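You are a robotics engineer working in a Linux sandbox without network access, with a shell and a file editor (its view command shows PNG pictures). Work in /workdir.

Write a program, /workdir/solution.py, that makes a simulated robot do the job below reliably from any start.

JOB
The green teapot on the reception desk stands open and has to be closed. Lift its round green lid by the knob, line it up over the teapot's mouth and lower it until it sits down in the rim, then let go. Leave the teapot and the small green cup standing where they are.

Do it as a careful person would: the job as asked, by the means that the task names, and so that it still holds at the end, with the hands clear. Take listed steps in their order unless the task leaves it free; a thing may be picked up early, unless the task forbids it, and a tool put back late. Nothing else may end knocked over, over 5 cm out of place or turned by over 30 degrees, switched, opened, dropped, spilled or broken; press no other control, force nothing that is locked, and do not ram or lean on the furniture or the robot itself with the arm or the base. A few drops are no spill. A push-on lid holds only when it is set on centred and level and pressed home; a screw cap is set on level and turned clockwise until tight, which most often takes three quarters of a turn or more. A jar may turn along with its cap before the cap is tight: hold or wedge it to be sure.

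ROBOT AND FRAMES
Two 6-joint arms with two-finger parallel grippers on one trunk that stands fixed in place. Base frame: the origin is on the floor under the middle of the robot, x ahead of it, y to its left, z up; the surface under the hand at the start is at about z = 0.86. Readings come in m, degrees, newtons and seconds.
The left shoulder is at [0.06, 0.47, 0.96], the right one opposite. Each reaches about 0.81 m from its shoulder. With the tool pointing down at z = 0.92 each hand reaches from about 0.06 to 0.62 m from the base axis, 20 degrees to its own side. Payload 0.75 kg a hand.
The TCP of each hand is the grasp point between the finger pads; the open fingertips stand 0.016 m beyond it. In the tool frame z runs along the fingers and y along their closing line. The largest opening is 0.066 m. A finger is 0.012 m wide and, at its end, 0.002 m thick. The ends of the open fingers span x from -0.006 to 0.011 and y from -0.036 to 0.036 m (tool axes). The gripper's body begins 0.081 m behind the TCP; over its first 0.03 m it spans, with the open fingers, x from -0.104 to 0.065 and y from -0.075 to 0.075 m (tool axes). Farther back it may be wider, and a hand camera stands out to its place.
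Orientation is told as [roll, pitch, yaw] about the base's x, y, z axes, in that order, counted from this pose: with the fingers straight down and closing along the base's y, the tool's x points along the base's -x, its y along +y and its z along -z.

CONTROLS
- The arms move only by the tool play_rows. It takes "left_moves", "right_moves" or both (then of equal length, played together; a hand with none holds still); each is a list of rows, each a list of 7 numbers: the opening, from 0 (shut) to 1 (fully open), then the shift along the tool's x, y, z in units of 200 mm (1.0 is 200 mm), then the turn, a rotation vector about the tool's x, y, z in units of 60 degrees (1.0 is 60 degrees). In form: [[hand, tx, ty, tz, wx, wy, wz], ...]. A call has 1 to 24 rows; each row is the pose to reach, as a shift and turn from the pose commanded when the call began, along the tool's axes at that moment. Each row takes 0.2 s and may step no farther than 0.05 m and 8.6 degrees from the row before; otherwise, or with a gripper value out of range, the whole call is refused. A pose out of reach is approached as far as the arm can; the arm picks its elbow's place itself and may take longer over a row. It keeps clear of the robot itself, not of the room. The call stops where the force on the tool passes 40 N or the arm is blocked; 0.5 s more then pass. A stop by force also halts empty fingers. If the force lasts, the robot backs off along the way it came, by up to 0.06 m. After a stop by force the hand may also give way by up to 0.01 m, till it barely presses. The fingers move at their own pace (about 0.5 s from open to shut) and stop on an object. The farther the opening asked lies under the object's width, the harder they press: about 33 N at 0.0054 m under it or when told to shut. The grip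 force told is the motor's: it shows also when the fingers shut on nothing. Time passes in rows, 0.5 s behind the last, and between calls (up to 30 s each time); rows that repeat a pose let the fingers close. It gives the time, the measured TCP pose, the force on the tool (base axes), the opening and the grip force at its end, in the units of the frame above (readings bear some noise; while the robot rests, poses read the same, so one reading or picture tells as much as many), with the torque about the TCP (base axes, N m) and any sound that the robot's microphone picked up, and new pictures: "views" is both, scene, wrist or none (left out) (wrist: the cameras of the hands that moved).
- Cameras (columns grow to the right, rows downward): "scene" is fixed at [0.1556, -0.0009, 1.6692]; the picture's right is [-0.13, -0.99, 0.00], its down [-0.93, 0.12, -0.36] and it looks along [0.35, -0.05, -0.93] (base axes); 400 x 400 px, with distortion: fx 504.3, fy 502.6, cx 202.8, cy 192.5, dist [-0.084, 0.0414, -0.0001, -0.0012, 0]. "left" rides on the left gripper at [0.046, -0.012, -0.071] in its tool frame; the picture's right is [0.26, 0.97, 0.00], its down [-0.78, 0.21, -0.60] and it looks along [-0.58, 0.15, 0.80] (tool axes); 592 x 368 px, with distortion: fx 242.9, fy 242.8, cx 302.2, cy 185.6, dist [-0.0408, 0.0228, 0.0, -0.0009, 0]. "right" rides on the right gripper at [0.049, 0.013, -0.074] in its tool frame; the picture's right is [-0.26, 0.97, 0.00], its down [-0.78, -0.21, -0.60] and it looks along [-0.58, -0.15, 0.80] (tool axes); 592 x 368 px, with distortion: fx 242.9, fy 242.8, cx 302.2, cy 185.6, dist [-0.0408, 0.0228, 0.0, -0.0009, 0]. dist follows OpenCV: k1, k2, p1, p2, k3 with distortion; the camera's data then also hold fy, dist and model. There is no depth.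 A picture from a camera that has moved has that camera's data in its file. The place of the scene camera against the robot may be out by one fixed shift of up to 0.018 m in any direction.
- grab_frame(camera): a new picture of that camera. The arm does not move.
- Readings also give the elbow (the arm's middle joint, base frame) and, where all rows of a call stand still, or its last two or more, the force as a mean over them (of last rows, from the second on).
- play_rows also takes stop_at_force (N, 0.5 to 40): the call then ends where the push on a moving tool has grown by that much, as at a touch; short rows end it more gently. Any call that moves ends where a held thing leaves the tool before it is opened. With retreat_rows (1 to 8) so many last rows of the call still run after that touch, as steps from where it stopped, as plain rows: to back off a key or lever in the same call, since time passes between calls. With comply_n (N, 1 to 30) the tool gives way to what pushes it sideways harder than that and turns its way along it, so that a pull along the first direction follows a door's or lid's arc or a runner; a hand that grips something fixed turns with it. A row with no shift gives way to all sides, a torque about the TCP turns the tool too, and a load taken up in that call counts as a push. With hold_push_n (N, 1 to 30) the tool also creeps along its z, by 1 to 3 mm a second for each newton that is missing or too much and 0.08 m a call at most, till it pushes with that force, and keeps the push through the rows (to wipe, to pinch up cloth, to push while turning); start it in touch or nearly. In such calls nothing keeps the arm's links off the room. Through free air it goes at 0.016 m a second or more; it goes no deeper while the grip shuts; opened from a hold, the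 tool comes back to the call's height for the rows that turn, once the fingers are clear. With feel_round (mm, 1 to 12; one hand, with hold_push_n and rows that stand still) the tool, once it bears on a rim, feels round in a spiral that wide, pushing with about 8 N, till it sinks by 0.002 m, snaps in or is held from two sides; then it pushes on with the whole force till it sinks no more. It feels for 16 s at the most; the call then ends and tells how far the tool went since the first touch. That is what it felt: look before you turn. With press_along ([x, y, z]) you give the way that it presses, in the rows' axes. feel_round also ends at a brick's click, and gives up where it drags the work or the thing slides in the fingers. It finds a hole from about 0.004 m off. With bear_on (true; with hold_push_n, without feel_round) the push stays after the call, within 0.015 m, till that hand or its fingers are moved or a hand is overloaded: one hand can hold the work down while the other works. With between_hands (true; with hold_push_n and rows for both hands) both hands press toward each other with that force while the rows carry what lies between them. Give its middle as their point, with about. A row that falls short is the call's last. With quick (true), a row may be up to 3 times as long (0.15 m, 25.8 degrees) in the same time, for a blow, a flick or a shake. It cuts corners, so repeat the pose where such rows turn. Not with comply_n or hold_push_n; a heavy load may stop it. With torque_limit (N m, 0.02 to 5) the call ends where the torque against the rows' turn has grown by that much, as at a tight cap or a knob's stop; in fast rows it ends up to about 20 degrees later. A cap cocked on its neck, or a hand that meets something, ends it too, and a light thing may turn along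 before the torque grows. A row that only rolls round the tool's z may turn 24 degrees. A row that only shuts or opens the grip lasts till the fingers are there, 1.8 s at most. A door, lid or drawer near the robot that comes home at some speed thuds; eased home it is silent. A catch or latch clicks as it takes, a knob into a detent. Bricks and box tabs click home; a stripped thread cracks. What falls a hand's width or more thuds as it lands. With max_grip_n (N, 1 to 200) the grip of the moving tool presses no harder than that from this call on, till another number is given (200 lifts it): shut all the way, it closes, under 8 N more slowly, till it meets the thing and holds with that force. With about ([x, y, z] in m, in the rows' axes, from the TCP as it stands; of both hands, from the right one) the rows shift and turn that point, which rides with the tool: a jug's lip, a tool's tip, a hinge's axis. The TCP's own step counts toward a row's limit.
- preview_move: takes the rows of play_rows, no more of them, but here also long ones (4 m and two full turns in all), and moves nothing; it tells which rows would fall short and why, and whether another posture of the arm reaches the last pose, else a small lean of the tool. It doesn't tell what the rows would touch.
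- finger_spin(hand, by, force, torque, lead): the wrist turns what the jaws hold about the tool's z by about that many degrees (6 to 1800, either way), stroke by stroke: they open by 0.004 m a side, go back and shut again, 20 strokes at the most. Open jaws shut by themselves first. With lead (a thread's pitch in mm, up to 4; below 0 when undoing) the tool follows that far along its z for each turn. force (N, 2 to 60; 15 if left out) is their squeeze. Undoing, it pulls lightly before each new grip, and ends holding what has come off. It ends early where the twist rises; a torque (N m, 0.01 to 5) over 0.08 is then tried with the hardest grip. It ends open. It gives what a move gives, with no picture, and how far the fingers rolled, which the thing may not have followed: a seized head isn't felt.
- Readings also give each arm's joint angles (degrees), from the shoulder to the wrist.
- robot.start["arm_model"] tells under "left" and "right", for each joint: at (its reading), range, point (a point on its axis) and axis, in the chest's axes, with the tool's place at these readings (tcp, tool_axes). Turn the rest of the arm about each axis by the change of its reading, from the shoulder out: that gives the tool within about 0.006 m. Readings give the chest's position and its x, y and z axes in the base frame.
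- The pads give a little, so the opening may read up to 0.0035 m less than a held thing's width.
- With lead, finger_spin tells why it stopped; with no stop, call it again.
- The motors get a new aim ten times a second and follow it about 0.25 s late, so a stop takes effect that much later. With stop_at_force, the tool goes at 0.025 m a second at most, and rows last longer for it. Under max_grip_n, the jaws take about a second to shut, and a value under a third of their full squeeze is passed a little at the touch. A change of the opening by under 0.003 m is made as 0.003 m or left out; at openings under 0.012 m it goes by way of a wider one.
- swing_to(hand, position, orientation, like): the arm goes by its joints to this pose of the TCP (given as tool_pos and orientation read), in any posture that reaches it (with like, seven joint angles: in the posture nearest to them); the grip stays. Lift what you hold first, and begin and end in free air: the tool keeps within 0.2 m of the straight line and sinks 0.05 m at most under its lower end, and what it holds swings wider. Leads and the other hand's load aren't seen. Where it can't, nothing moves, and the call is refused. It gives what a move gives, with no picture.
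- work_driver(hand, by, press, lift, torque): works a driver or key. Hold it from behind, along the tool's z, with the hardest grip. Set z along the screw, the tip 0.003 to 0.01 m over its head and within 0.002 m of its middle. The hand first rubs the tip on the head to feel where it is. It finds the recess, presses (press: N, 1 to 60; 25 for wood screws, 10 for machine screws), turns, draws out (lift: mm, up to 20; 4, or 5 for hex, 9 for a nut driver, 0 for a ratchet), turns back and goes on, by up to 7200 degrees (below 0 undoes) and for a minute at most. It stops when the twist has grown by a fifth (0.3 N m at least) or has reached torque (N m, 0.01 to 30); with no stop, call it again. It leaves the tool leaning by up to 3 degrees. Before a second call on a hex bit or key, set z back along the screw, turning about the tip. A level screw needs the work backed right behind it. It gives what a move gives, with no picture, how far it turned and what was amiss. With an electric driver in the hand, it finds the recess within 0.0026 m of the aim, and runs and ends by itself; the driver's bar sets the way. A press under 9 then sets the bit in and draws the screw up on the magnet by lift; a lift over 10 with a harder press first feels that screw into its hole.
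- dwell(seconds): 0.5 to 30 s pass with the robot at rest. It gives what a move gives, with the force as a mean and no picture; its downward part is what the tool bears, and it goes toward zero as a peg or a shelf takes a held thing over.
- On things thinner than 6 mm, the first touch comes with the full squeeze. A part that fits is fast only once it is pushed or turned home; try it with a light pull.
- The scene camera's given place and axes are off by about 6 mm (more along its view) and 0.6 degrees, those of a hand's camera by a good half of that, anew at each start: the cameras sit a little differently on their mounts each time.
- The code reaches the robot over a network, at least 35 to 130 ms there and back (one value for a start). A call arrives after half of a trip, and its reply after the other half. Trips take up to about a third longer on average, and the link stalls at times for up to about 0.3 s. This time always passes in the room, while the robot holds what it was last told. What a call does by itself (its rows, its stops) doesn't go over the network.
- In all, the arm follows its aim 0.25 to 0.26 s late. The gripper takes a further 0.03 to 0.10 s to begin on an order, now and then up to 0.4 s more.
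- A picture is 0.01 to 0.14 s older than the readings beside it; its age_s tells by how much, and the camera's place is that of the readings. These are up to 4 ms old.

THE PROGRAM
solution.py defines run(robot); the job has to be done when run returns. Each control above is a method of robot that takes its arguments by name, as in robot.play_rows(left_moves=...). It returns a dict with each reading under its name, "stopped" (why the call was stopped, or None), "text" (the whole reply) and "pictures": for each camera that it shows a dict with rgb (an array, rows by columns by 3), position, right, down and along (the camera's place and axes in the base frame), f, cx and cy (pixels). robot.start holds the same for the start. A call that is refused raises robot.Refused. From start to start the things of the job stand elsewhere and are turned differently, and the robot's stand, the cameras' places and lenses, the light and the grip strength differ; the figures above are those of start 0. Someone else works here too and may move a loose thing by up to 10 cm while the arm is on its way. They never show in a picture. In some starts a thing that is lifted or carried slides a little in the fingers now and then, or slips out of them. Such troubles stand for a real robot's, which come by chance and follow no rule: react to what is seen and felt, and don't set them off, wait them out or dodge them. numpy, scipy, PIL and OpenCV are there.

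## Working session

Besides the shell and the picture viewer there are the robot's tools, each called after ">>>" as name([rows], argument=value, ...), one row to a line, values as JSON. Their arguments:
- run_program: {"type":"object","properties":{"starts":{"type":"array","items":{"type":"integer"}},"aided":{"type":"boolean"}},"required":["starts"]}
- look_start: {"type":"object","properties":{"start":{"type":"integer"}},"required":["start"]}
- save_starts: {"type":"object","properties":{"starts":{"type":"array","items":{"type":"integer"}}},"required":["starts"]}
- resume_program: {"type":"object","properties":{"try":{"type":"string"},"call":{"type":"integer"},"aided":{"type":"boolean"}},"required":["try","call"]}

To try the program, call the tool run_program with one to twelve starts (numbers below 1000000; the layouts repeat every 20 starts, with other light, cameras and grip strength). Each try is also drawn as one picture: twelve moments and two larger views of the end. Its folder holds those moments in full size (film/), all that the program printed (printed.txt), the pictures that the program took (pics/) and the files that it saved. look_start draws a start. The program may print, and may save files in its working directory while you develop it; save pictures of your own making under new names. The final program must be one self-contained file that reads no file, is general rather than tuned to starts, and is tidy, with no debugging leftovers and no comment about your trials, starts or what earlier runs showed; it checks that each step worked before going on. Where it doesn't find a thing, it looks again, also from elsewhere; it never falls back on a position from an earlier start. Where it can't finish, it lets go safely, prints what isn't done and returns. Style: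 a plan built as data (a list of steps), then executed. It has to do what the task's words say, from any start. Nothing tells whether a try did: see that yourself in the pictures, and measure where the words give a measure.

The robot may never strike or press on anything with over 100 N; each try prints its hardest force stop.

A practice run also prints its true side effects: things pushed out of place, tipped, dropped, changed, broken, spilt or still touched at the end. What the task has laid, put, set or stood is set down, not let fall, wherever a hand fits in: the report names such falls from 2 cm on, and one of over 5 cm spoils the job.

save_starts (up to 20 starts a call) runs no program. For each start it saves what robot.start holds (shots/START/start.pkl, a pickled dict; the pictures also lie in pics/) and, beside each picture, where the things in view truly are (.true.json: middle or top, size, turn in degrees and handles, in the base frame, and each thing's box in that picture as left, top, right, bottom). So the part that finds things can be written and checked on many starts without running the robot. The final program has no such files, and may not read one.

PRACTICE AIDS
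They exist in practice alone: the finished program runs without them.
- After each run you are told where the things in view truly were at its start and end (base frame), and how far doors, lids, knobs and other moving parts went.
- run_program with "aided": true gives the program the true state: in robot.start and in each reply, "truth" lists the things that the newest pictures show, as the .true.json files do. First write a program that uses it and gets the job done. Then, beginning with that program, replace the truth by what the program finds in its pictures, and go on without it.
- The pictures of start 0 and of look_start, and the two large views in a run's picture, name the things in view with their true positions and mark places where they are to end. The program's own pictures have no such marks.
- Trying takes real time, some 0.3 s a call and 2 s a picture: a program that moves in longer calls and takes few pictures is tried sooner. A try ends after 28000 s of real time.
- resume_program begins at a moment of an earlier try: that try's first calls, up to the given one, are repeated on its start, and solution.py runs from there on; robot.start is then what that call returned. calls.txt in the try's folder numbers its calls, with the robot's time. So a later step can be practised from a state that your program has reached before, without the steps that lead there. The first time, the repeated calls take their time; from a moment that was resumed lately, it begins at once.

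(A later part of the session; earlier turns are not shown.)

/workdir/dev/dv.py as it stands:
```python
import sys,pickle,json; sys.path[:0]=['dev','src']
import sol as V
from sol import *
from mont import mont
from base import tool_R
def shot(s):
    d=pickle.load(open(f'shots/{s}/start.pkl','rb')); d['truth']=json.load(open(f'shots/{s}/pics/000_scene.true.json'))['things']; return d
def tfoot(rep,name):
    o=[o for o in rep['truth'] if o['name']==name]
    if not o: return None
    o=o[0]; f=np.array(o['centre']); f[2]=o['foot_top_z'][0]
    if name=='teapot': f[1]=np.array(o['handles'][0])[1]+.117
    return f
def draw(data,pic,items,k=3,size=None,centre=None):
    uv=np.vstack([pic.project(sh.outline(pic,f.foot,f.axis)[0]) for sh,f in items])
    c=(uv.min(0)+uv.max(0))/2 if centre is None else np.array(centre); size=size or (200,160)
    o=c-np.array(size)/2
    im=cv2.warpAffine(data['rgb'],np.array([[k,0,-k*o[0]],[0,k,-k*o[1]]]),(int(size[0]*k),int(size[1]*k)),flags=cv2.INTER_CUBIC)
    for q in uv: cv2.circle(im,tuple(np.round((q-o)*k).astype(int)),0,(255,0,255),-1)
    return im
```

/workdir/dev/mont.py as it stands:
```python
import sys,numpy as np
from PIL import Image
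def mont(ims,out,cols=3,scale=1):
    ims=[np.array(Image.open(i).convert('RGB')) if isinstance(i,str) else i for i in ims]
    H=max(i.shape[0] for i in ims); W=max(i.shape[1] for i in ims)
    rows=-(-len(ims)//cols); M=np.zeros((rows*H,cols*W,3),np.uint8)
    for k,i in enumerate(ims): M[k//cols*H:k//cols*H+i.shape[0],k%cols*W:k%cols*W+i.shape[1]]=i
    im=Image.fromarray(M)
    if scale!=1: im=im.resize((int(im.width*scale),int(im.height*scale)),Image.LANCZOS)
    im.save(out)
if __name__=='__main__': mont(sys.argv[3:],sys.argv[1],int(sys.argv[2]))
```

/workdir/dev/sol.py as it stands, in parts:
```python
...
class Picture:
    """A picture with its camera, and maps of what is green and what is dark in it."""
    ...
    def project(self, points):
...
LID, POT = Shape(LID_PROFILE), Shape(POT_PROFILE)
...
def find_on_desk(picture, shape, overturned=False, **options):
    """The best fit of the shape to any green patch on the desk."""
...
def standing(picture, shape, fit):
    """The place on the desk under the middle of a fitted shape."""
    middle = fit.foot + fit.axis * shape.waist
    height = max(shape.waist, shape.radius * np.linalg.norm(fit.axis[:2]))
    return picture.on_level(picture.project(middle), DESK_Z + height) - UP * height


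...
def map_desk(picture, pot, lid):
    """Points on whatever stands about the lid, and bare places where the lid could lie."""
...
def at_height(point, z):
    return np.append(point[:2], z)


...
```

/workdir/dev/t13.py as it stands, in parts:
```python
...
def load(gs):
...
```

```bash
cd /workdir && cat src/a_vision.py
```

```text
"""Closes the green teapot: one hand carries the lid by its knob, the other hand's camera watches."""
from collections import namedtuple
from contextlib import suppress
from itertools import product
from operator import itemgetter

import cv2
import numpy as np
from scipy import ndimage
from scipy.spatial.distance import cdist
from scipy.spatial.transform import Rotation

UP = np.array([0.0, 0.0, 1.0])
DESK_Z = 0.86
GAMMA = 2.2

# Lid and pot are bodies of revolution: convex parts, each a list of (radius, height) in mm.
LID_PROFILE = (
    [(42.3, 7.7), (43.0, 9.0), (42.8, 9.8), (37, 12.8), (29, 17.0), (19, 20.5), (6, 23.1)],
    [(5.1, 21.0), (5.1, 35.4)],
    [(6.1, 29.9), (9.4, 33.5), (9.7, 36.0), (8.7, 38.8), (6.7, 40.0)],
    [(36.6, 0.7), (36.5, 8.2)])
POT_PROFILE = (
    [(47.5, 3.4), (54.6, 14.4), (61.0, 28.3), (66.7, 42.3), (69.9, 56.2), (69.0, 70.2),
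     (65.0, 85.1), (62.2, 95.1), (59.6, 101), (55.4, 105.8), (49.0, 109.8), (41.8, 113.3)],
    [(42.4, 111), (42.4, 115.7), (41.4, 116.7)])
KNOB_HEIGHT = 0.0354
KNOB_WIDTH = 0.019
SKIRT_HEIGHT = 0.008
OVERTURNED_TILT = np.radians(137)  # of a lid that rests on its knob and its brim
POT_SPAN = 0.125  # spout and handle stand out this far from the pot's axis
CLUTTER_HEIGHT = 0.055  # taken for the cup and the other small things on the desk
RIM_HEIGHT = 0.117
MOUTH_RADIUS = 0.0393
SEATED_FOOT = RIM_HEIGHT - SKIRT_HEIGHT

# The outline of an open finger's end as its hand's camera sees it (tool axes, mm).
FINGER_END = np.array([(11.9, 44.9, -4.0), (8.8, 33.1, 16.0), (-1.4, 33.0, 16.0), (-8.5, 34.9, -4.0)])


# ---------------------------------------------------------------- geometry

def unit(v):
    return v / (np.linalg.norm(v, axis=-1, keepdims=True) + 1e-12)


def turn(rotvec):
    return Rotation.from_rotvec(rotvec).as_matrix()


def rotvec_of(matrix):
    return Rotation.from_matrix(matrix).as_rotvec()


def angle_between(a, b):
    return np.degrees(np.arctan2(np.linalg.norm(np.cross(a, b)), a @ b))


def turn_onto(a, b):
    """The shortest rotation that takes direction a to direction b."""
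    return turn(unit(np.cross(a, b)) * np.radians(angle_between(a, b)))


def ring(radius, height=0.0, count=72):
    a = np.linspace(0, 2 * np.pi, count, endpoint=False)
    return np.column_stack([radius * np.cos(a), radius * np.sin(a), np.full(count, height)])


# ---------------------------------------------------------------- seeing

class Picture:
    """A picture with its camera, and maps of what is green and what is dark in it."""

    def __init__(self, data, shift=0.0):
        self.position = np.asarray(data["position"], float) + shift
        self.axes = turn(rotvec_of(np.column_stack([data["right"], data["down"], data["along"]])))
        self.focal = np.array([data["f"], data.get("fy", data["f"])])
        self.centre = np.array([data["cx"], data["cy"]])
        self.dist = np.asarray(data.get("dist", np.zeros(5)), float)
        self.rgb = cv2.GaussianBlur(np.asarray(data["rgb"], np.float32), (0, 0), 0.7)
        self.light = cv2.GaussianBlur((np.asarray(data["rgb"], np.float32) / 255) ** GAMMA, (0, 0), 0.7)
        red, green, blue = self.rgb.transpose(2, 0, 1)
        self.purity = (green - np.maximum(red, blue)) / (green + 12)
        self.green = np.clip((self.purity - 0.08) / 0.2, 0, 1)
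        self.lit_green = self.green * np.maximum(np.log(green + 10) - 3, 0)
        self.dark = np.clip((75 - self.rgb.max(axis=2)) / 30, 0, 1) * (1 - self.green)

    def project(self, points):
        local = (points - self.position) @ self.axes
        x, y = np.moveaxis(local[..., :2] / np.maximum(local[..., 2:], 0.005), -1, 0)
        k1, k2, p1, p2, k3 = self.dist
        rr = np.minimum(x * x + y * y, 4.0)
        radial = 1 + rr * (k1 + rr * (k2 + rr * k3))
        bent = np.stack([x * radial + 2 * p1 * x * y + p2 * (rr + 2 * x * x),
                         y * radial + 2 * p2 * x * y + p1 * (rr + 2 * y * y)], axis=-1)
        return bent * self.focal + self.centre

    def on_level(self, pixel, z):
        """Where the ray of a pixel meets the height z, or None."""
        plain = ((np.asarray(pixel, float) - self.centre) / self.focal).reshape(1, 1, 2)
        ray = self.axes @ np.append(cv2.undistortPoints(plain, np.eye(3), self.dist), 1.0)
        length = (z - self.position[2]) / ray[2]
        return self.position + length * ray if 0 < length < 2 else None

    def shows(self, pixels, margin=0):
        size = np.array(self.green.shape[::-1])
        return np.all((pixels >= margin) & (pixels <= size - 1 - margin), axis=-1)

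    @staticmethod
    def sample(image, pixels):
        at = np.clip(pixels, -1000, 3000).astype(np.float32)
        return cv2.remap(image, at, None, cv2.INTER_LINEAR, borderMode=cv2.BORDER_REPLICATE)

    def edges(self, inside, pixels, normals, reach):
        """Along each normal, the offset and strength of the edge where the map `inside` ends."""
        offsets = np.arange(-reach - 4, reach + 4.1, 0.5)
        lines = pixels[:, None] + normals[:, None] * offsets[:, None]
        colour, light, member = [self.sample(image, lines) for image in (self.rgb, self.light, inside)]
        beyond = np.minimum(member[:, 10:-6], member[:, 12:-4]) + np.minimum(member[:, 11:-5], member[:, 14:-2])
        slope, true_slope = [np.linalg.norm(c[:, 10:-6] - c[:, 6:-10], axis=2) for c in (colour, light)]
        drop = (member[:, 1:-15] + member[:, 5:-11] - beyond) / 2
        score = np.sqrt(slope) * np.clip(drop, 0, 0.6)
        best = score.argmax(axis=1)
        rows, offsets = np.arange(len(best)), offsets[8:-8]
        near = true_slope * (np.abs(offsets - offsets[best, None]) <= 1.5)
        peak = np.clip(near - 0.7 * near.max(axis=1, keepdims=True), 0, None) + 1e-9
        strength = np.clip(drop[rows, best] * 4 - 0.8, 0, 1) * np.clip(slope[rows, best] / 30, 0, 1)
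        return peak @ offsets / peak.sum(axis=1), strength * self.shows(pixels, 4)


class Shape:
    """A body of revolution; its place is the middle of its foot and the direction of its axis."""

    def __init__(self, profile):
        self.parts = [np.vstack([ring(r, z) for r, z in part]) / 1000 for part in profile]
        self.radius, self.waist = np.array(max(profile[0])) / 1000

    def outline(self, picture, foot, axis, spacing=2.0):
        """Points of the body that lie on its outline in the picture, and the outline's normals."""
        hulls = []
        for part in self.parts:
            points = part @ turn_onto(UP, axis).T + foot
            pixels = picture.project(points)
            corner = cv2.convexHull(pixels.astype(np.float32), returnPoints=False)[:, 0]
            corner = np.append(corner, corner[0])
            sides = np.diff(pixels[corner], axis=0)
            normals = unit(sides[:, ::-1] * [1, -1])
            along = np.append(0, np.cumsum(np.linalg.norm(sides, axis=1) + 1e-9))
            at = np.linspace(0, along[-1], int(np.clip(along[-1] / spacing, 4, 250)), endpoint=False)
            samples = np.column_stack([np.interp(at, along, c) for c in points[corner].T])
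            hulls.append((samples, normals[np.searchsorted(along, at, "right") - 1],
                          normals, np.sum(normals * pixels[corner[:-1]], axis=1)))
        points = np.vstack([hull[0] for hull in hulls])
        pixels = picture.project(points)
        covers = sum((pixels @ normals.T - limits).max(axis=1) < 1.0 for _, _, normals, limits in hulls)
        return points[covers < 2], np.vstack([hull[1] for hull in hulls])[covers < 2]


LID, POT = Shape(LID_PROFILE), Shape(POT_PROFILE)
DOME, KNOB = Shape(LID_PROFILE[:3]), Shape(LID_PROFILE[2:0:-1])
CLOSED_POT = Shape([*POT_PROFILE, *([(r, z + 1000 * SEATED_FOOT) for r, z in part] for part in LID_PROFILE[:3])])
Fit = namedtuple("Fit", "foot axis match")
match_of = itemgetter(2)
OVERTURNED_AXES = ring(np.sin(OVERTURNED_TILT), np.cos(OVERTURNED_TILT), 12)


def knob_of(lid):
    return lid.foot + lid.axis * KNOB_HEIGHT


def is_overturned(lid):
    return lid.axis[2] < 0


def top_edge(lid):
    """The highest part of an overturned lid's edge, and the way from its hollow to its outside there."""
    outward = unit(UP - lid.axis * lid.axis[2])
    return lid.foot + 0.034 * outward + 0.007 * lid.axis, 0.47 * outward + 0.88 * lid.axis


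def lid_over_rim(lid, pot):
    """From the middle of the rim to that of the lid's brim, in level axes."""
    apart = lid.foot + lid.axis * SKIRT_HEIGHT - pot.foot - pot.axis * RIM_HEIGHT
    return turn_onto(pot.axis, UP) @ apart


def trial_shifts(picture, point, spread, zoom):
    """Shifts of a point across the view by up to `spread` m and along it by up to the share `zoom`."""
    sight = point - picture.position
    across = unit(np.cross(sight, picture.axes[:, 1]))
    grid = np.linspace(-spread, spread, 21)
    a, b, c = [g.reshape(-1, 1) for g in np.meshgrid(grid, grid, np.unique(np.linspace(-zoom, zoom, 5)))]
    return a * across + b * unit(np.cross(sight, across)) + c * sight


def rough_place(picture, shape, foot, axis, spread, zoom):
    """The place near `foot` where the shape best covers a green patch."""
    middle = foot + axis * shape.waist
    shifts = trial_shifts(picture, middle, spread, zoom)
    points, normals = shape.outline(picture, foot, axis)
    some = slice(None, None, max(1, len(points) // 50))
    pixels = picture.project(points[some] + shifts[:, None])
    band = normals[some] * max(2.0, 0.004 * picture.focal[0] / np.linalg.norm(middle - picture.position))
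    core = picture.project((points[some] + middle) / 2 + shifts[:, None])
    vote = 2 * picture.green + 0.8 * picture.dark - 1
    inner, outer, centre = [picture.sample(vote, at) * picture.shows(at)
                            for at in (pixels - band, pixels + band, core)]
    return foot + shifts[(inner - 0.8 * outer + centre).sum(axis=1).argmax()]


def mouth_edges(picture, foot, axis, reach):
    """The edge between the pot's dark inside and the near side of its rim."""
    points = ring(MOUTH_RADIUS, RIM_HEIGHT - 0.0007, 140) @ turn_onto(UP, axis).T + foot
    pixels, middle = picture.project(points), points.mean(axis=0)
    normals = unit((np.roll(pixels, 1, axis=0) - np.roll(pixels, -1, axis=0))[:, ::-1] * [1, -1])
    offset, strength = picture.edges(-np.log(picture.rgb[..., 1] + 10), pixels, normals, reach)
    to_camera = unit(picture.position - middle)
    seen = (to_camera @ axis > 0.15) & (unit(points - middle) @ to_camera > 0.45 - to_camera @ axis)
    return points[seen], normals[seen], offset[seen], strength[seen]


def fit_shape(picture, shape, foot, axis=UP, lean=1.5, reach=6, open_mouth=False, keep_range=False):
    """Fits the shape's outline to the green edges; `lean` tells how freely the axis may turn."""
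    expected, inside = axis, picture.lit_green if shape is DOME else picture.green
    stiffness = np.array([30, 30, 1e5 if keep_range else 60, *[1 / np.radians(lean)] * 2])
    sight = turn_onto(UP, unit(foot + axis * shape.waist - picture.position))
    for span in (reach, reach, reach, 4, 4, 3, 3, 3):
        points, normals = shape.outline(picture, foot, axis)
        found = (points, normals, *picture.edges(inside, picture.project(points), normals, span))
        if open_mouth:
            found = [np.concatenate(pair) for pair in zip(found, mouth_edges(picture, foot, axis, span))]
        points, normals, offset, strength = found
        pivot, frame = foot + axis * shape.waist, turn_onto(UP, axis)
        motions = [*sight.T, *(np.cross(frame[:, k], points - pivot) for k in (0, 1))]
        slopes = edge_slopes(picture, points, normals, motions)
        prior = np.append(np.zeros(3), (frame.T @ np.cross(axis, expected))[:2])
        step, misfit = robust_step(slopes, offset, strength, stiffness, prior, span / 6)
        axis = turn(frame[:, :2] @ step[3:]) @ axis
        foot = pivot + sight @ step[:3] - axis * shape.waist
    core = picture.project((points + pivot) / 2)[None]
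    pure = picture.sample(np.clip(picture.purity / 0.33, 0, 1) + picture.dark, core)
    filled = np.mean((pure > 0.75) | ~picture.shows(core))
    in_view = max(np.mean(picture.shows(picture.project(points), 4)), 0.6)
    return Fit(foot, axis, np.mean((strength > 0.4) & (np.abs(misfit) < 1.0)) * filled / in_view)


def edge_slopes(picture, points, normals, motions):
    """By how many pixels each point moves along its normal, per unit of each motion."""
    pixels = picture.project(points)
    return np.column_stack([np.sum((picture.project(points + 1e-5 * motion) - pixels) * normals, axis=1)
                            for motion in motions]) / 1e-5


def robust_step(slopes, offset, strength, stiffness, prior, scale):
    """The step that best explains the offsets, heedless of stray edges, and what is left of them."""
    misfit = offset
    for width in scale * np.array([6, 4, 2, 1.5, 1, 1]):
        weighted = slopes.T * (strength / (1 + (misfit / width) ** 2))
        step = np.linalg.solve(weighted @ slopes + np.diag(stiffness ** 2),
                               weighted @ offset + stiffness ** 2 * prior)
        misfit = offset - slopes @ step
    return step, misfit


def find_near(picture, shape, foot, axis=UP, spread=0.03, zoom=0.1, **options):
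    return fit_shape(picture, shape, rough_place(picture, shape, foot, axis, spread, zoom), axis, **options)


def find_on_pot(picture, foot, axis, spread=0.012):
    """The lid, level or cocked, against the green of the pot."""
    shifts, trials = trial_shifts(picture, foot, spread, 0.0), []
    band = max(1.2, 0.1 * spread * picture.focal[0] / np.linalg.norm(foot - picture.position))
    for lean in np.vstack([np.zeros(3), ring(0.11, count=6), ring(0.22, count=12)]):
        leaning = turn(lean) @ axis
        points, normals = DOME.outline(picture, foot, leaning, 2.5 * band)
        pixels = picture.project(points + shifts[:, None])
        inner, outer = [picture.sample(picture.lit_green, pixels + side * normals) for side in (-band, band)]
        scores = np.clip(inner - outer, -0.2, 0.5).mean(axis=1)
        trials.append((scores.max(), foot + shifts[scores.argmax()], leaning))
    return max((fit_shape(picture, DOME, *trial[1:], lean=3.0, reach=3, keep_range=True)
                for trial in sorted(trials, key=itemgetter(0))[-4:]), key=match_of)


def find_overturned(picture, middle, spread, zoom):
    """The lid on its back, whichever way it has rolled."""
    fits = [find_near(picture, LID, middle - axis * LID.waist, axis, spread, zoom, lean=5.0)
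            for axis in OVERTURNED_AXES]
    return max((fit._replace(match=fit.match - abs(np.arccos(fit.axis[2]) - OVERTURNED_TILT)) for fit in fits),
               key=match_of)


def find_on_desk(picture, shape, overturned=False, **options):
    """The best fit of the shape to any green patch on the desk."""
    depth = cv2.distanceTransform(ndimage.binary_fill_holes(picture.purity > 0.3).astype(np.uint8),
                                  cv2.DIST_L2, 5)
    best = Fit(None, UP, 0.0)
    for _ in range(8):
        _, width, _, pixel = cv2.minMaxLoc(depth)
        if width < 4:
            break
        cv2.circle(depth, pixel, int(1.5 * width), 0, -1)
        middle = picture.on_level(pixel, DESK_Z + shape.waist)
        if middle is None or np.linalg.norm(middle[:2]) > 1.0:
            continue
        size = width * ((middle - picture.position) @ picture.axes[:, 2]) / picture.focal[0]
        if not 0.25 < size / shape.radius < 1.4:
            continue
        if overturned:
            fit = find_overturned(picture, middle, 0.5 * shape.radius, 0.04)
        else:
            fit = find_near(picture, shape, middle - UP * shape.waist, UP, 0.7 * shape.radius, 0.04,
                            lean=0.5, **options)
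        if fit.match > best.match and abs(fit.foot[2] - DESK_Z) < 0.08:
            best = fit
    return best


def camera_mount_error(picture, position, axes):
    """How far a hand's camera sits off its given place (tool axes), told by the open fingers; or None."""
    points, normals = [], []
    for side in (-1, 1):
        corners = FINGER_END * [1, side, 1] / 1000 @ axes.T + position
        pixels = picture.project(corners)
        for k in range(len(corners) - 1):
            points.append(np.linspace(corners[k], corners[k + 1], 16)[2:-2])
            normals.append(np.tile(unit((pixels[k] - pixels[k + 1])[::-1] * [side, -side]), (12, 1)))
    points, normals = np.vstack(points), np.vstack(normals)
    grid = np.linspace(-0.012, 0.012, 21)
    shifts = np.stack(np.meshgrid(grid, grid, grid), axis=-1).reshape(-1, 3)
    pixels = picture.project(points + shifts[:, None])
    votes = picture.sample(picture.dark, pixels - 2.5 * normals) - picture.sample(picture.dark, pixels + 2.5 * normals)
    shift = shifts[votes.sum(axis=1).argmax()]
    for _ in range(3):
        offset, strength = picture.edges(picture.dark, picture.project(points + shift), normals, 3)
        slopes = edge_slopes(picture, points + shift, normals, np.eye(3))
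        step, misfit = robust_step(slopes, offset, strength, np.full(3, 100.0), np.zeros(3), 0.7)
        shift = shift + step
    seen = ((strength > 0.4) & (np.abs(misfit) < 1.2)).reshape(6, -1).mean(axis=1)
    return -shift @ axes if np.sum(seen > 0.5) >= 5 else None


def standing(picture, shape, fit):
    """The place on the desk under the middle of a fitted shape."""
    middle = fit.foot + fit.axis * shape.waist
    height = max(shape.waist, shape.radius * np.linalg.norm(fit.axis[:2]))
    return picture.on_level(picture.project(middle), DESK_Z + height) - UP * height


def pot_points(picture, pot):
    """Points on the pot's belly, and along the line of its handle and spout."""
    ways, radii = ring(1.0, count=120)[:60], np.linspace(POT.radius, POT_SPAN, 7)
    radii = np.append(radii, -radii)
    pixels = picture.project(pot + UP * 0.085 + ways[:, None] * radii[:, None])
    votes = picture.sample(np.float32(picture.purity > 0.3), pixels).reshape(60, 2, -1).sum(axis=2).prod(axis=1)
    way = ways[ndimage.gaussian_filter1d(votes, 1.5, mode="wrap").argmax()]
    fins = [radius * way + aside * np.cross(UP, way) + height * UP
            for radius, aside, height in product(radii, (-0.008, 0.008), (0.045, 0.065, 0.085, 0.105))]
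    belly = [ring(radius, height, 24) / 1000 for radius, height in POT_PROFILE[0][:-2]]
    return pot + np.vstack([fins, *belly])


def map_desk(picture, pot, lid):
    """Points on whatever stands about the lid, and bare places where the lid could lie."""
    step, middle = 0.01, (pot + lid) / 2
    x, y = np.meshgrid(*[np.arange(-0.35, 0.35, step)] * 2)
    cells = np.stack([x + middle[0], y + middle[1], np.full_like(x, DESK_Z)], axis=-1)
    light = picture.rgb.max(axis=2)
    tint = picture.rgb / np.median(picture.rgb[light >= np.percentile(light, 85)], axis=0)
    pale = (tint.max(axis=2) > 0.58) & (tint[..., 1] < 1.06 * tint[..., 0])
    known = ndimage.binary_dilation(picture.purity > 0.36, iterations=4)

    def holds(mask, height):
        pixels = picture.project(cells + UP * height)
        return (picture.sample(np.float32(mask), pixels) > 0.5) & picture.shows(pixels)

    def near(points, distance):
        return cdist(cells.reshape(-1, 3)[:, :2], points[:, :2]).min(axis=1).reshape(x.shape) < distance

    on_pot, by_lid = pot_points(picture, pot), near(lid[None], LID.radius + 0.012)
    bare = ndimage.binary_opening(holds(pale, 0.0) | by_lid, iterations=2)
    desk = np.zeros(bare.shape, np.uint8)
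    if bare.any():
        cv2.fillConvexPoly(desk, cv2.convexHull(cv2.findNonZero(np.uint8(bare))), 1)
    height = 0.8 * CLUTTER_HEIGHT
    own = by_lid | near(on_pot, 0.015) | (near(on_pot, 0.05) & holds(known, height))
    clutter = ndimage.binary_opening((desk > 0) & holds(~pale, height) & ~own)
    room = ndimage.distance_transform_edt(np.pad(bare & ~clutter & ~near(on_pot, step), 1))[1:-1, 1:-1] * step
    return (np.vstack([on_pot, cells[clutter] + UP * CLUTTER_HEIGHT]),
            cells[::3, ::3][room[::3, ::3] > LID.radius + 0.025])
```

```bash
cd /workdir && cat dev/rep.py dev/spy.py dev/h_flip.py; ls runs | tail; ls runs/018_start18; cat runs/018_start18/printed.txt | head -50
```

```text
from dv import *
np.set_printoptions(precision=1,suppress=True,linewidth=170)
def thing(r,n): 
    o=[o for o in r.get('truth',[]) if o['name']==n]; return o[0] if o else None
def rep(run,full=True):
    L=pickle.load(open(f'{run}/log.pkl','rb')); E=pickle.load(open(f'{run}/ev.pkl','rb'))
    print('==',run)
    for i,(tag,r) in enumerate(L):
        if i==0: continue
        a=r['args']; s=''
        if 'camera' in a:
            s='see '+a['camera'][0]
            l,p=thing(r,'teapot lid'),thing(r,'teapot')
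            for e in E:
                if e[0]==i and e[2]=='fit' and tag not in('find_pot','find_lid'): s+=' %s%.2f'%(e[3][0][0],e[3][1][2])
                if e[0]==i and e[2]=='off': s+=' off%s ax%s'%(e[3][0]*1e3,np.degrees(e[3][1][:2]))
            if l and p:
                c=np.array(l['centre'])-tfoot(r,'teapot')-[0,0,.129]
                s+=' | true%s tilt %s'%(c*1e3,l.get('tilt_deg',l.get('tilt')))+''.join(' POT%s'%p[k] for k in p if ('yaw' in k or 'turn' in k) and abs(p[k]+90)>.5)
        else:
            h=[k for k in a if k.endswith('_moves')]
            if h:
                h=h[0][:-6]; s='mv %s n%d %s w%.1f F%s %s'%(h[0],len(a[h+'_moves']),np.array(r[h+'_tool_pos'])*1e3,r[h+'_gripper_width']*1e3,np.round(r[h+'_contact_force']),r['stopped'] or '')
        for e in E:
            if e[0]==i and e[2] in('leg','trouble'): s+='\n      >> %s %s'%(e[2],e[3])
        if full or 'see' in s or '>>' in s: print(i,'%.0f'%r.get('time',0),tag[:9],s)
if __name__=='__main__':
    for run in sys.argv[2:]: rep(run,sys.argv[1]=='f')


import pickle as _pk, time as _tm, traceback as _tb
class _Spy:
    def __init__(s,r): s.r=r; s.start=r.start; s.Refused=r.Refused; s.log=[('start',r.start)]; s.tag=''; s.ev=[]
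    def __getattr__(s,n):
        def f(**k):
            rep=getattr(s.r,n)(**k); s.log.append((s.tag,dict(rep,args=k))); return rep
        return f
_run=run
def _ht(a): return 'h%.0f t%.0f r%.0f'%tuple(Rotation.from_matrix(a@FINGERS_DOWN@np.diag([-1,-1,1])).as_euler('ZYZ',True)%360-[180,0,0])
def run(robot):
    for h in('left','right'):
        if h not in robot.start.setdefault('pictures',{}): robot.start['pictures'][h]=robot.grab_frame(camera=h)['pictures'][h]
    spy=_Spy(robot); G=globals()
    def wrapstep(st):
        def f(job):
            spy.tag=st.action.__name__; spy.job=job
            try:
                if '_hook' in G: G['_hook'](job,spy.tag)
                st.action(job)
            except Trouble as t: spy.ev.append((len(spy.log)-1,spy.tag,'trouble',str(t))); raise
            if spy.tag in('choose_way','look_at_lid'): l=job.leg; spy.ev.append((len(spy.log)-1,spy.tag,'leg',(l.arm.side,_ht(l.pick_axes),_ht(l.drop_axes),round(float(l.merit),2),l.spot,np.round(job.scene_shift[:2]*1e3))))
        return Step(st.name,f)
    for n in('SURVEY','TAKE','CLOSE','PASS_ON','TURN_OVER','RECOVER'): G[n][:]=[wrapstep(s) for s in G[n]]
    fs=fit_shape
    def fit(p,sh,*a,**k):
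        r=fs(p,sh,*a,**k); spy.ev.append((len(spy.log)-1,spy.tag,'fit',([n for n in G if G[n] is sh][0],tuple(r),p.position,a,k))); return r
    G['fit_shape']=fit
    ml=Job.measure_lid
    def mlid(s):
        r=ml(s); l,p=s.seen_lid,s.seen_pot; spy.ev.append((len(spy.log)-1,spy.tag,'off',(r,turn_onto(p.axis,UP)@l.axis,l.match,p.match))); return r
    Job.measure_lid=mlid
    lp=Job.lid_on_pot
    def lop(s,a):
        l,ok=lp(s,a)
        if l: spy.ev.append((len(spy.log)-1,spy.tag,'off',(lid_over_rim(l,Fit(s.pot,UP,1)),l.axis,l.match,ok)))
        return l,ok
    Job.lid_on_pot=lop
    hl=Job.held_lid
    def hel(s):
        l,o=hl(s); spy.ev.append((len(spy.log)-1,spy.tag,'off',(o,l.axis,l.match,0))); return l,o
    Job.held_lid=hel
    rw=Arm.rows
    def rows(s,aims): spy.ev.append((len(spy.log),spy.tag,'aims',(s.side,np.array(aims),s.slack_up,s.slack_down))); return rw(s,aims)
    Arm.rows=rows
    fo=Arm.follow
    def follow(s,path): spy.ev.append((len(spy.log),spy.tag,'path',np.array(path))); return fo(s,path)
    Arm.follow=follow
    try: _run(spy)
    finally: _pk.dump(spy.log,open('log.pkl','wb')); _pk.dump(spy.ev,open('ev.pkl','wb'))

_k=[0]; ROUNDS=10
def _hook(job,tag):
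    if tag=='check_knob' and _k[0]<3 and not is_on_pot(job.grip_point):
        _k[0]+=1; arm=job.carrier; rng=np.random.default_rng(int(abs(job.pot[0])*1e6))
        for _ in range(300):
            p=job.spots[rng.integers(len(job.spots))]+UP*.068
            ax=tool_axes(arm.heading_to(p)+rng.uniform(-50,50),62)@turn(np.radians([0,0,rng.choice([-1,1])*rng.uniform(140,170)]))
            if p[0]>job.pot[0]-.13 and fitness(arm,[pinching(p,ax),pinching(at_height(p,CARRY_Z+.03),ax)],job.things)>0.1: break
        else: print('no flip'); return
        arm.move(shifted(arm.pose,-arm.pose.axes[:,2]*.05)); arm.move(pinching(at_height(p,CARRY_Z+.03),ax)); arm.move(pinching(p,ax),within=.006); arm.grip(1.0)
        arm.move(shifted(arm.pose,-arm.pose.axes[:,2]*.05)); print('flipped',p.round(2))
013_start9
014_start16
014_start3
014_start5
015_start14
015_start15
016_start14
017_start14
018_start18
018_start30
calls.txt
ev.pkl
film
film.png
log.pkl
pics
printed.txt
solution.py
flipped [ 0.35 -0.05  0.93]
Could not keep hold of the knob: the lid is not in the fingers.
flipped [ 0.38 -0.14  0.93]
Could not keep hold of the knob: the lid is not in the fingers.
Could not clear the view: the right arm fell short: stopped in row 3 (right hand): the arm was blocked (forearm on something outside); the commanded pose is now the measured one.
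Could not free the hand: the right arm fell short: stopped in row 6 (right hand): the arm was blocked (hand on something outside); the commanded pose is now the measured one.
flipped [ 0.36 -0.17  0.93]
Could not keep hold of the knob: the lid is not in the fingers.
Could not set its edge on the desk: the right arm fell short: out of reach.
Could not set its edge on the desk: the right arm fell short: out of reach.
Could not let it tip onto its foot: the right arm fell short: stopped in row 1 (right hand): the force on the tool passed its limit at 55 N (the readings are from after the stop); the commanded pose is now the measured one.
The lid sits in the teapot's rim.
```

```bash
cd /workdir && cd dev && python3 rep.py f ../runs/018_start18 > /tmp/r18.txt; wc -l /tmp/r18.txt; grep -n ">>" /tmp/r18.txt | cut -c1-220
```

```text
411 /tmp/r18.txt
7:      >> leg ('left', 'h-17 t46 r0', 'h3 t46 r0', 0.61, None, array([0., 0.]))
11:      >> leg ('left', 'h-17 t46 r0', 'h2 t46 r0', 0.61, None, array([-6., -3.]))
32:      >> trouble the lid is not in the fingers
51:      >> leg ('right', 'h99 t25 r297', 'h1 t65 r90', 0.84, array([ 0.3, -0. ,  0.9]), array([ 4., -3.]))
55:      >> leg ('right', 'h100 t25 r285', 'h1 t65 r90', 0.87, array([ 0.3, -0. ,  0.9]), array([ -5., -12.]))
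84:      >> leg ('left', 'h-27 t31 r0', 'h-28 t31 r0', 0.76, None, array([  0., -13.]))
88:      >> leg ('left', 'h-38 t26 r0', 'h-28 t26 r0', 0.78, None, array([-9., -5.]))
107:      >> trouble the lid is not in the fingers
123:      >> leg ('right', 'h-11 t15 r98', 'h118 t65 r270', 0.76, array([ 0.3, -0.1,  0.9]), array([ 0., -5.]))
127:      >> leg ('right', 'h-11 t15 r88', 'h118 t65 r270', 0.76, array([ 0.3, -0.1,  0.9]), array([ -8., -18.]))
158:      >> trouble the right arm fell short: stopped in row 3 (right hand): the arm was blocked (forearm on something outside); the commanded pose is now the measured one
161:      >> trouble the right arm fell short: stopped in row 6 (right hand): the arm was blocked (hand on something outside); the commanded pose is now the measured one
167:      >> leg ('left', 'h-27 t36 r0', 'h-9 t36 r0', 0.7, None, array([ -4., -20.]))
171:      >> leg ('left', 'h-26 t31 r360', 'h-18 t31 r0', 0.76, None, array([-9., -4.]))
188:      >> trouble the lid is not in the fingers
204:      >> leg ('right', 'h-35 t45 r208', 'h-7 t65 r90', 0.75, array([ 0.3, -0.2,  0.9]), array([ 1., -5.]))
209:      >> leg ('right', 'h-36 t55 r207', 'h-8 t65 r90', 0.82, array([ 0.3, -0.2,  0.9]), array([ -6., -21.]))
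238:      >> trouble the right arm fell short: out of reach
263:      >> leg ('right', 'h-35 t55 r202', 'h-5 t65 r90', 0.93, array([ 0.3, -0.1,  0.9]), array([ -4., -21.]))
268:      >> leg ('right', 'h-35 t55 r201', 'h-8 t65 r90', 0.84, array([ 0.3, -0.2,  0.9]), array([ -4., -22.]))
300:      >> trouble the right arm fell short: out of reach
325:      >> leg ('right', 'h-13 t55 r202', 'h-8 t65 r90', 0.8, array([ 0.3, -0.2,  0.9]), array([ -3., -20.]))
330:      >> leg ('right', 'h-14 t55 r199', 'h-8 t65 r90', 0.76, array([ 0.3, -0.2,  0.9]), array([ -2., -25.]))
362:      >> trouble the right arm fell short: stopped in row 1 (right hand): the force on the tool passed its limit at 55 N (the readings are from after the stop); the commanded pose is now the measured one
370:      >> leg ('left', 'h-27 t56 r0', 'h1 t56 r0', 0.53, None, array([ -2., -22.]))
374:      >> leg ('left', 'h-26 t51 r0', 'h3 t51 r0', 0.56, None, array([-2.,  1.]))
```

```bash
sed -n '136,166p;215,243p;288,303p;345,368p' /tmp/r18.txt | cut -c1-200
```

```text
125 216 grip_lid mv r n3 [ 359.3 -133.5  925.7] w15.0 F[ 0. -1. -2.] 
126 218 lift_lid mv r n9 [ 354.1 -131.9 1041.7] w14.1 F[-1. -1. -9.] 
127 222 carry_lid mv r n18 [ 318.   -84.4 1045.1] w14.1 F[15.  9. -2.] 
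128 225 come_down mv r n9 [318.6 -83.7 945.4] w14.1 F[4. 0. 5.] 
129 226 set_down mv r n5 [318.4 -84.  941.2] w14.1 F[3. 1. 5.] 
130 228 set_down mv r n5 [318.6 -83.7 937. ] w14.1 F[2. 2. 5.] 
131 230 set_down mv r n5 [318.1 -84.2 933.4] w14.1 F[2. 1. 5.] 
132 231 set_down mv r n5 [317.9 -84.2 929.6] w14.1 F[3. 1. 5.] 
133 233 set_down mv r n5 [318.2 -83.9 925.7] w14.1 F[ 2. -0.  4.] 
134 234 set_down mv r n5 [318.6 -83.8 922.7] w14.1 F[ 2. -1.  5.] 
135 236 set_down mv r n5 [318.5 -83.1 919.5] w14.1 F[2. 0. 5.] 
136 238 set_down mv r n5 [319.  -82.2 918.4] w13.9 F[ 2. -1.  8.] 
137 240 set_down mv r n5 [318.8 -82.5 914.1] w13.7 F[-4. -5.  8.] 
138 241 set_down mv r n5 [318.8 -82.1 911.8] w13.5 F[ 4.  0. 10.] 
139 243 set_down mv r n5 [319.3 -82.3 909. ] w13.5 F[ 2. -1. 10.] 
140 244 set_down mv r n5 [320.  -82.4 906.3] w13.5 F[ 5.  0. 11.] 
141 246 set_down mv r n5 [320.3 -82.9 903.6] w13.7 F[ 3. -2. 11.] 
142 248 set_down mv r n5 [320.5 -82.8 902.6] w13.9 F[ 0. -4. 15.] 
143 249 set_down mv r n5 [320.7 -82.8 902.6] w13.9 F[-1. -7. 20.] 
144 252 let_tip mv r n3 [320.5 -81.9 903.8] w65.2 F[-1. -1.  1.] 
145 254 let_tip mv r n9 [ 327.6 -111.2  904. ] w64.8 F[ 4. 24. -2.] 
146 256 clear_han mv r n7 [ 325.6 -113.5  904.8] w65.7 F[-2. -2.  1.] stopped in row 3 (right hand): the arm was blocked (forearm on something outside); the commanded pose is now the measured one
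      >> trouble the right arm fell short: stopped in row 3 (right hand): the arm was blocked (forearm on something outside); the commanded pose is now the measured one
147 257 free_hand mv r n4 [ 330.5 -119.9  927.5] w65.7 F[-2.  1. -9.] 
148 259 free_hand mv r n10 [ 335.4 -134.9  951.4] w65.7 F[-2. -2.  3.] stopped in row 6 (right hand): the arm was blocked (hand on something outside); the commanded pose is now the measured one
      >> trouble the right arm fell short: stopped in row 6 (right hand): the arm was blocked (hand on something outside); the commanded pose is now the measured one
149 261 clear_han mv r n6 [ 334.3 -134.1 1044.5] w65.7 F[-0. -0. -8.] 
150 264 clear_han mv r n14 [ 247.3 -311.2 1121. ] w65.7 F[9. 6. 8.] 
151 0 find_pot see s | true[-169. -200. -109.] tilt 0
152 0 find_lid see s | true[-169. -200. -109.] tilt 0
153 0 choose_wa see s | true[-169. -200. -109.] tilt 0
197 0 reach_lid see r L1.00 | true[-109. -343. -107.] tilt 138
198 342 grip_lid mv r n3 [ 351.1 -184.   913. ] w16.5 F[-0.  1.  7.] 
199 344 lift_lid mv r n9 [ 348.6 -184.2 1044.2] w16.0 F[ 1.  0. -8.] 
200 349 carry_lid mv r n20 [ 287.9 -174.7 1046.5] w16.0 F[ 2. -2.  3.] 
201 351 come_down mv r n10 [ 289.2 -173.1  931.7] w16.0 F[-0.  3.  6.] 
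202 353 set_down mv r n5 [ 289.2 -173.1  927.8] w16.0 F[1. 4. 6.] 
203 355 set_down mv r n5 [ 289.2 -173.6  923.8] w16.0 F[-0.  4.  6.] 
204 356 set_down mv r n5 [ 289.2 -174.1  920.5] w16.0 F[0. 3. 4.] 
205 358 set_down mv r n5 [ 289.3 -174.2  916. ] w16.0 F[-0.  0.  4.] 
206 360 set_down mv r n5 [ 288.8 -173.6  911.8] w16.0 F[1. 2. 5.] 
207 361 set_down mv r n5 [ 288.8 -173.5  908.7] w16.0 F[-0.  3.  5.] 
208 363 set_down mv r n5 [ 288.8 -174.4  905.9] w16.0 F[0. 1. 5.] 
209 365 set_down mv r n5 [ 289.3 -173.6  904.1] w15.8 F[-1.  2.  9.] 
210 366 set_down mv r n5 [ 290.1 -173.4  900.2] w15.2 F[-2.  2.  9.] 
211 368 set_down mv r n5 [ 290.1 -173.   898.2] w15.0 F[-2.  1. 10.] 
212 370 set_down mv r n5 [ 290.1 -173.8  894.7] w14.8 F[-1. -6. 11.] 
213 371 set_down mv r n5 [ 290.7 -174.7  890.7] w14.8 F[-3. -4. 11.] 
214 373 set_down mv r n5 [ 291.  -173.9  889.7] w15.0 F[-2. -5. 15.] 
215 375 set_down mv r n5 [ 291.5 -173.4  887.8] w15.4 F[-4. -8. 18.] 
216 376 set_down mv r n5 [ 291.7 -172.9  884.5] w15.8 F[-5. -7. 18.] 
217 378 set_down mv r n5 [ 291.9 -173.1  881.2] w16.5 F[-4. -8. 18.] 
218 380 set_down mv r n5 [ 292.3 -172.8  879.6] w16.9 F[ -5. -10.  21.] 
219 381 set_down mv r n5 [ 292.6 -172.3  879.5] w16.9 F[-3. -8. 20.] 
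      >> trouble the right arm fell short: out of reach
220 384 free_hand mv r n11 [ 293.  -169.5 1030.4] w13.3 F[  0.   0. -10.] 
221 385 free_hand mv r n3 [ 292.  -172.9 1044.9] w13.3 F[ 4. 14. -2.] 
222 390 free_hand mv r n21 [ 353.3 -184.2 1045.6] w13.3 F[ -6. -14.  -4.] 
223 392 free_hand mv r n10 [ 354.6 -186.   930.3] w13.3 F[0. 4. 5.] 
224 394 free_hand mv r n5 [ 355.5 -185.4  929.3] w13.1 F[1. 6. 8.] 
267 470 set_down mv r n5 [ 289.2 -164.2  903.7] w13.9 F[-1. -3.  5.] 
268 472 set_down mv r n5 [ 289.7 -163.7  901.7] w13.9 F[-1. -1.  8.] 
269 474 set_down mv r n5 [ 290.3 -163.2  898.8] w13.5 F[-3.  1.  9.] 
270 475 set_down mv r n5 [ 290.5 -163.6  895.2] w13.5 F[-2. -4. 10.] 
271 477 set_down mv r n5 [ 290.8 -163.9  891.7] w13.7 F[-2. -7. 11.] 
272 478 set_down mv r n5 [ 291.1 -164.2  888.4] w13.7 F[-3. -7. 12.] 
273 480 set_down mv r n5 [ 291.6 -163.9  886. ] w13.9 F[-2. -6. 15.] 
274 482 set_down mv r n5 [ 292.  -162.9  884.7] w14.1 F[-3. -4. 15.] 
275 483 set_down mv r n5 [ 292.  -164.   880.2] w14.8 F[-3. -6. 16.] 
276 485 set_down mv r n5 [ 292.4 -164.   877.7] w15.4 F[-3. -6. 18.] 
277 487 set_down mv r n5 [ 292.5 -163.7  877.1] w15.4 F[-3. -8. 19.] 
278 488 set_down mv r n5 [ 292.6 -163.5  877. ] w15.4 F[-3. -8. 17.] 
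      >> trouble the right arm fell short: out of reach
279 491 free_hand mv r n11 [ 293.  -161.8 1033.9] w11.6 F[  1.  -0. -10.] 
280 492 free_hand mv r n3 [ 293.3 -164.7 1045.9] w11.6 F[ 2.  1. -9.] 
281 497 free_hand mv r n20 [ 356.5 -167.6 1044.6] w11.6 F[ -7. -15.  -5.] 
321 571 set_down mv r n5 [ 297.5 -154.6  913.8] w16.0 F[0. 2. 5.] 
322 573 set_down mv r n5 [ 297.5 -155.   910.1] w16.0 F[1. 2. 5.] 
323 574 set_down mv r n5 [ 297.8 -154.4  907. ] w16.0 F[-1.  3.  5.] 
324 576 set_down mv r n5 [ 297.8 -154.9  902.7] w16.0 F[-0.  0.  6.] 
325 578 set_down mv r n5 [ 298.1 -154.8  901.3] w15.8 F[-1.  0.  8.] 
326 579 set_down mv r n5 [ 298.4 -155.6  897.5] w15.4 F[-1.  0.  9.] 
327 581 set_down mv r n5 [ 298.6 -155.5  894.9] w15.2 F[-1.  1. 11.] 
328 583 set_down mv r n5 [ 299.2 -155.4  891.5] w15.0 F[-3. -4. 12.] 
329 584 set_down mv r n5 [ 299.  -155.6  890. ] w15.0 F[-2.  0. 12.] 
330 586 set_down mv r n5 [ 299.5 -155.8  886.9] w15.0 F[-3. -2. 14.] 
331 588 set_down mv r n5 [ 300.1 -155.   885.5] w15.2 F[-3. -3. 17.] 
332 589 set_down mv r n5 [ 300.2 -155.2  881.8] w15.8 F[ -4. -10.  18.] 
333 591 set_down mv r n5 [ 300.6 -155.   879.3] w16.1 F[-3. -9. 20.] 
334 593 set_down mv r n5 [ 300.9 -154.8  878.5] w16.3 F[-4. -8. 23.] 
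335 594 set_down mv r n5 [ 301.2 -154.1  877.2] w16.7 F[-4. -9. 27.] 
336 596 set_down mv r n5 [ 301.6 -153.6  876.1] w16.9 F[ -7. -16.  32.] 
337 597 let_tip mv r n3 [ 306.5 -151.9  891.6] w45.4 F[ 0.  0. -1.] stopped in row 1 (right hand): the force on the tool passed its limit at 55 N (the readings are from after the stop); the commanded 
      >> trouble the right arm fell short: stopped in row 1 (right hand): the force on the tool passed its limit at 55 N (the readings are from after the stop); the commanded pose is now the measured 
338 598 free_hand mv r n4 [ 293.9 -151.4  901. ] w65.7 F[ 3.  6. -9.] 
339 601 free_hand mv r n10 [ 229.7 -144.   957.7] w65.7 F[  2.  -1. -10.] 
340 603 clear_han mv r n5 [ 228.2 -144.6 1042.9] w65.7 F[ 1.  0. -8.] 
341 606 clear_han mv r n16 [ 251.1 -311.7 1119.9] w65.7 F[-0.  3. -9.] 
342 0 find_pot see s | true[-154. -256. -109.] tilt 0
343 0 find_lid see s | true[-154. -256. -109.] tilt 0
```

View /workdir/runs/018_start18/film.png

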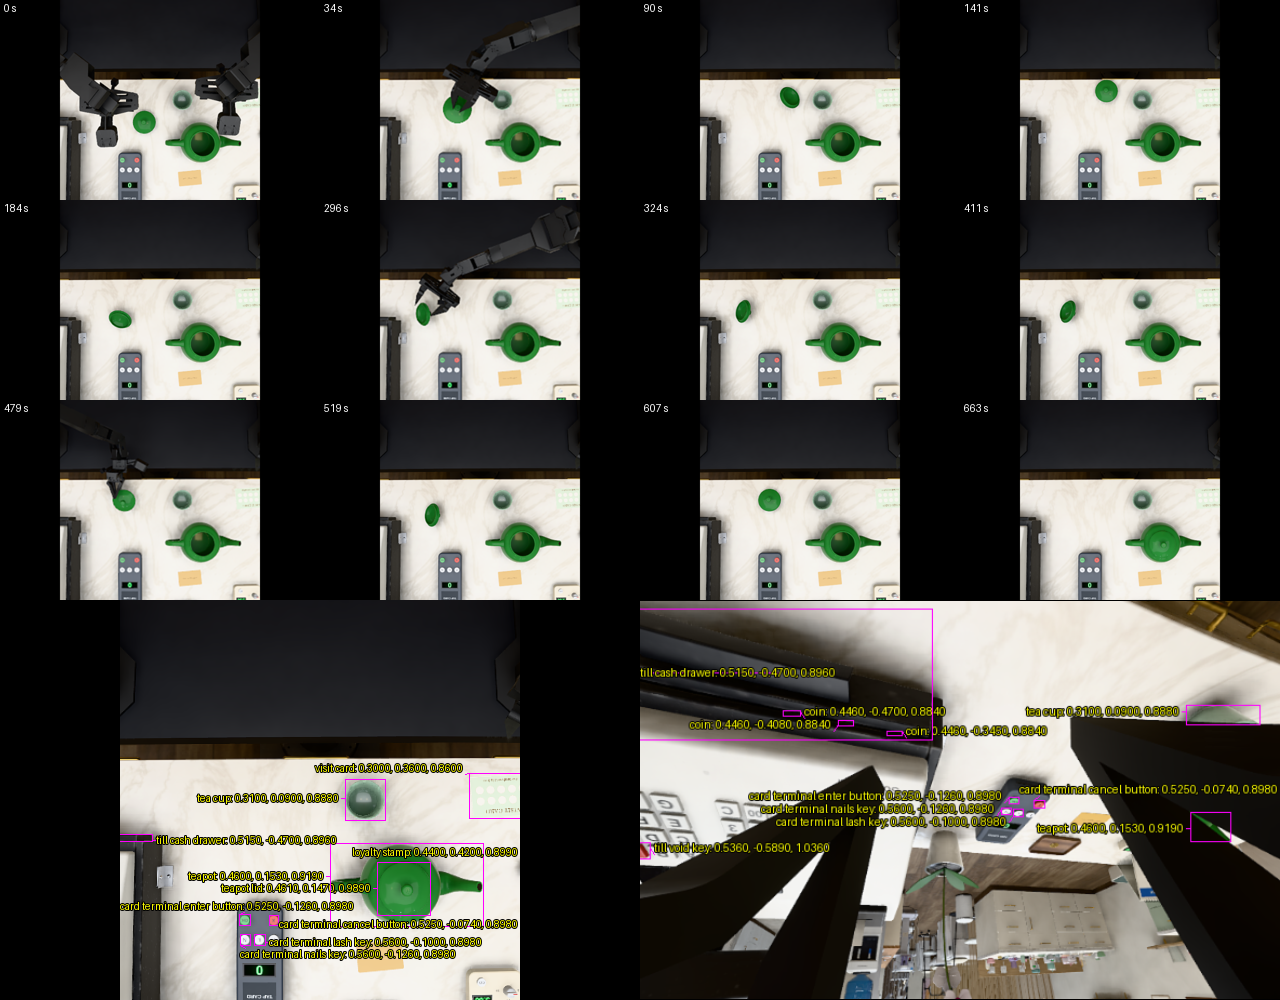

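```bash
cd /workdir/dev && cat dv.py | head -60; cat t8.py | head -40; cat t27.py
```

```text
import sys,pickle,json; sys.path[:0]=['dev','src']
import sol as V
from sol import *
from mont import mont
from base import tool_R
def shot(s):
    d=pickle.load(open(f'shots/{s}/start.pkl','rb')); d['truth']=json.load(open(f'shots/{s}/pics/000_scene.true.json'))['things']; return d
def tfoot(rep,name):
    o=[o for o in rep['truth'] if o['name']==name]
    if not o: return None
    o=o[0]; f=np.array(o['centre']); f[2]=o['foot_top_z'][0]
    if name=='teapot': f[1]=np.array(o['handles'][0])[1]+.117
    return f
def draw(data,pic,items,k=3,size=None,centre=None):
    uv=np.vstack([pic.project(sh.outline(pic,f.foot,f.axis)[0]) for sh,f in items])
    c=(uv.min(0)+uv.max(0))/2 if centre is None else np.array(centre); size=size or (200,160)
    o=c-np.array(size)/2
    im=cv2.warpAffine(data['rgb'],np.array([[k,0,-k*o[0]],[0,k,-k*o[1]]]),(int(size[0]*k),int(size[1]*k)),flags=cv2.INTER_CUBIC)
    for q in uv: cv2.circle(im,tuple(np.round((q-o)*k).astype(int)),0,(255,0,255),-1)
    return im
from dv import *
import time
def world(s):
    d=shot(s); pic=Picture(d['pictures']['scene'])
    l=standing(pic,LID,find_on_desk(pic,LID)); pic.position+=tfoot(d,'teapot lid')-l
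    l=standing(pic,LID,find_on_desk(pic,LID)); p=standing(pic,POT,find_on_desk(pic,POT,open_mouth=True))
    return d,l,p,*map_desk(pic,p,l)
d,l0,p0,th0,sp0=world(5)
arms=[Arm(None,h,d) for h in('left','right')]
def lim(a,k,t,h,th):
    ax=tool_axes(h,t); P=[pinching(at_height(k,CARRY_Z),ax)]+[pinching(k,ax,s) for s in(0,.05,.11)]
    J=np.degrees([a.joints(p) for p in P]); return 'rise%.0f bend%.0f wr%.0f cl%.0f'%(J[:,1].min(),J[:,2].min(),J[:,4].min(),1e3*min(clearance(p,th) for p in P))
if __name__=='__main__':
  for x in(.39,.44,.49):
    for y in(-.2,-.15,-.1,-.05,0):
        sh=np.array([x,y,.86])-l0; l,p,th,sp=l0+sh,p0+sh,th0+sh,sp0+sh; t=time.time()
        g=choose_leg(arms,arms,l+UP*KNOB_HEIGHT,p+UP*SEATED_KNOB,th,sp)
        print(x,y,'%s %.2f T%d %d %d'%(g.arm.side,g.merit,g.tilt,g.pick_heading,g.drop_heading),g.spot,'%.1fs'%(time.time()-t),'|',lim(g.arm,l+UP*KNOB_HEIGHT,g.tilt,g.pick_heading,th),'|',lim(g.arm,p+UP*SEATED_KNOB,g.tilt,g.drop_heading,th))
from t8 import *
L=pickle.load(open('runs/015_start14/log.pkl','rb'))
for i in(40,41,53,57):
    pic=Picture(list(L[i][1]['pictures'].values())[0]); t=time.time(); a=find_on_desk(pic,LID); b=find_on_desk(pic,LID,True); print(i,'%.2f %.2f'%(a.match,b.match),b.foot,b.axis,standing(pic,LID,b),'%.1f'%(time.time()-t))
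print([('%.2f/%.2f'%(find_on_desk(p,LID).match,find_on_desk(p,LID,True).match)) for s in range(0,40,2) for p in[Picture(shot(s)['pictures']['scene'])]])
rng=np.random.default_rng(0); out=[]
for s in(0,1,2,6,7,8,10,11):
    d,l,p,th,sp=world(s); row=[]
    while len(row)<10:
        c=p+[rng.uniform(-.18,.05),rng.uniform(-.22,.1),0]
        if cdist([c[:2]],th[:,:2]).min()<.04: continue
        ax=OVERTURNED_AXES[rng.integers(12)]; lid=Fit(c+UP*.029-ax*.009,ax,1); t=time.time()
        try: g=choose_turning_leg(arms,lid,th,sp); row.append('%s%.2f'%(g.arm.side[0],g.merit))
        except Trouble: row.append('--(%.1f)'%max(best_edge_grip(a,lid,k,th)[0] for a in arms for k in(-1,1)))
    print(s,len(sp),*row,'%.1fs'%(time.time()-t))
```

```bash
cd /workdir && cat > dev/t28.py <<'E'
from dv import *
ims=[]
for s in map(int,sys.argv[1:]):
    L=pickle.load(open([r for r in __import__('glob').glob(f'runs/01*_start{s}/log.pkl')][-1],'rb'))
    r=[r for t,r in L if t=='choose_way'][0]; data=r['pictures']['scene']; pic=Picture(data)
    l=standing(pic,LID,find_on_desk(pic,LID)); p=standing(pic,POT,find_on_desk(pic,POT,open_mouth=True))
    th,sp=map_desk(pic,p,l); im=data['rgb'].copy()
    for t in th:
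        q=pic.project(at_height(t,.904)); cv2.circle(im,tuple(np.round(q).astype(int)),1,(255,0,0) if t[2]>1 else (0,0,255),-1)
    for t in sp: cv2.circle(im,tuple(np.round(pic.project(t)).astype(int)),2,(255,0,255),-1)
    print(s,len(th)); ims.append(im)
cv2.imwrite('pics/z.png',np.vstack([np.hstack(ims[i:i+3]) for i in range(0,len(ims),3)])[...,::-1])
E
python3 dev/t28.py 18 19 17 6 12 15
```

```text
18 536Traceback (most recent call last):
  File "/workdir/dev/t28.py", line 4, in <module>
    L=pickle.load(open([r for r in __import__('glob').glob(f'runs/01*_start{s}/log.pkl')][-1],'rb'))
                       ~~~~~~~~~~~~~~~~~~~~~~~~~~~~~~~~~~~~~~~~~~~~~~~~~~~~~~~~~~~~~~~~~~^^^^
IndexError: list index out of range
```

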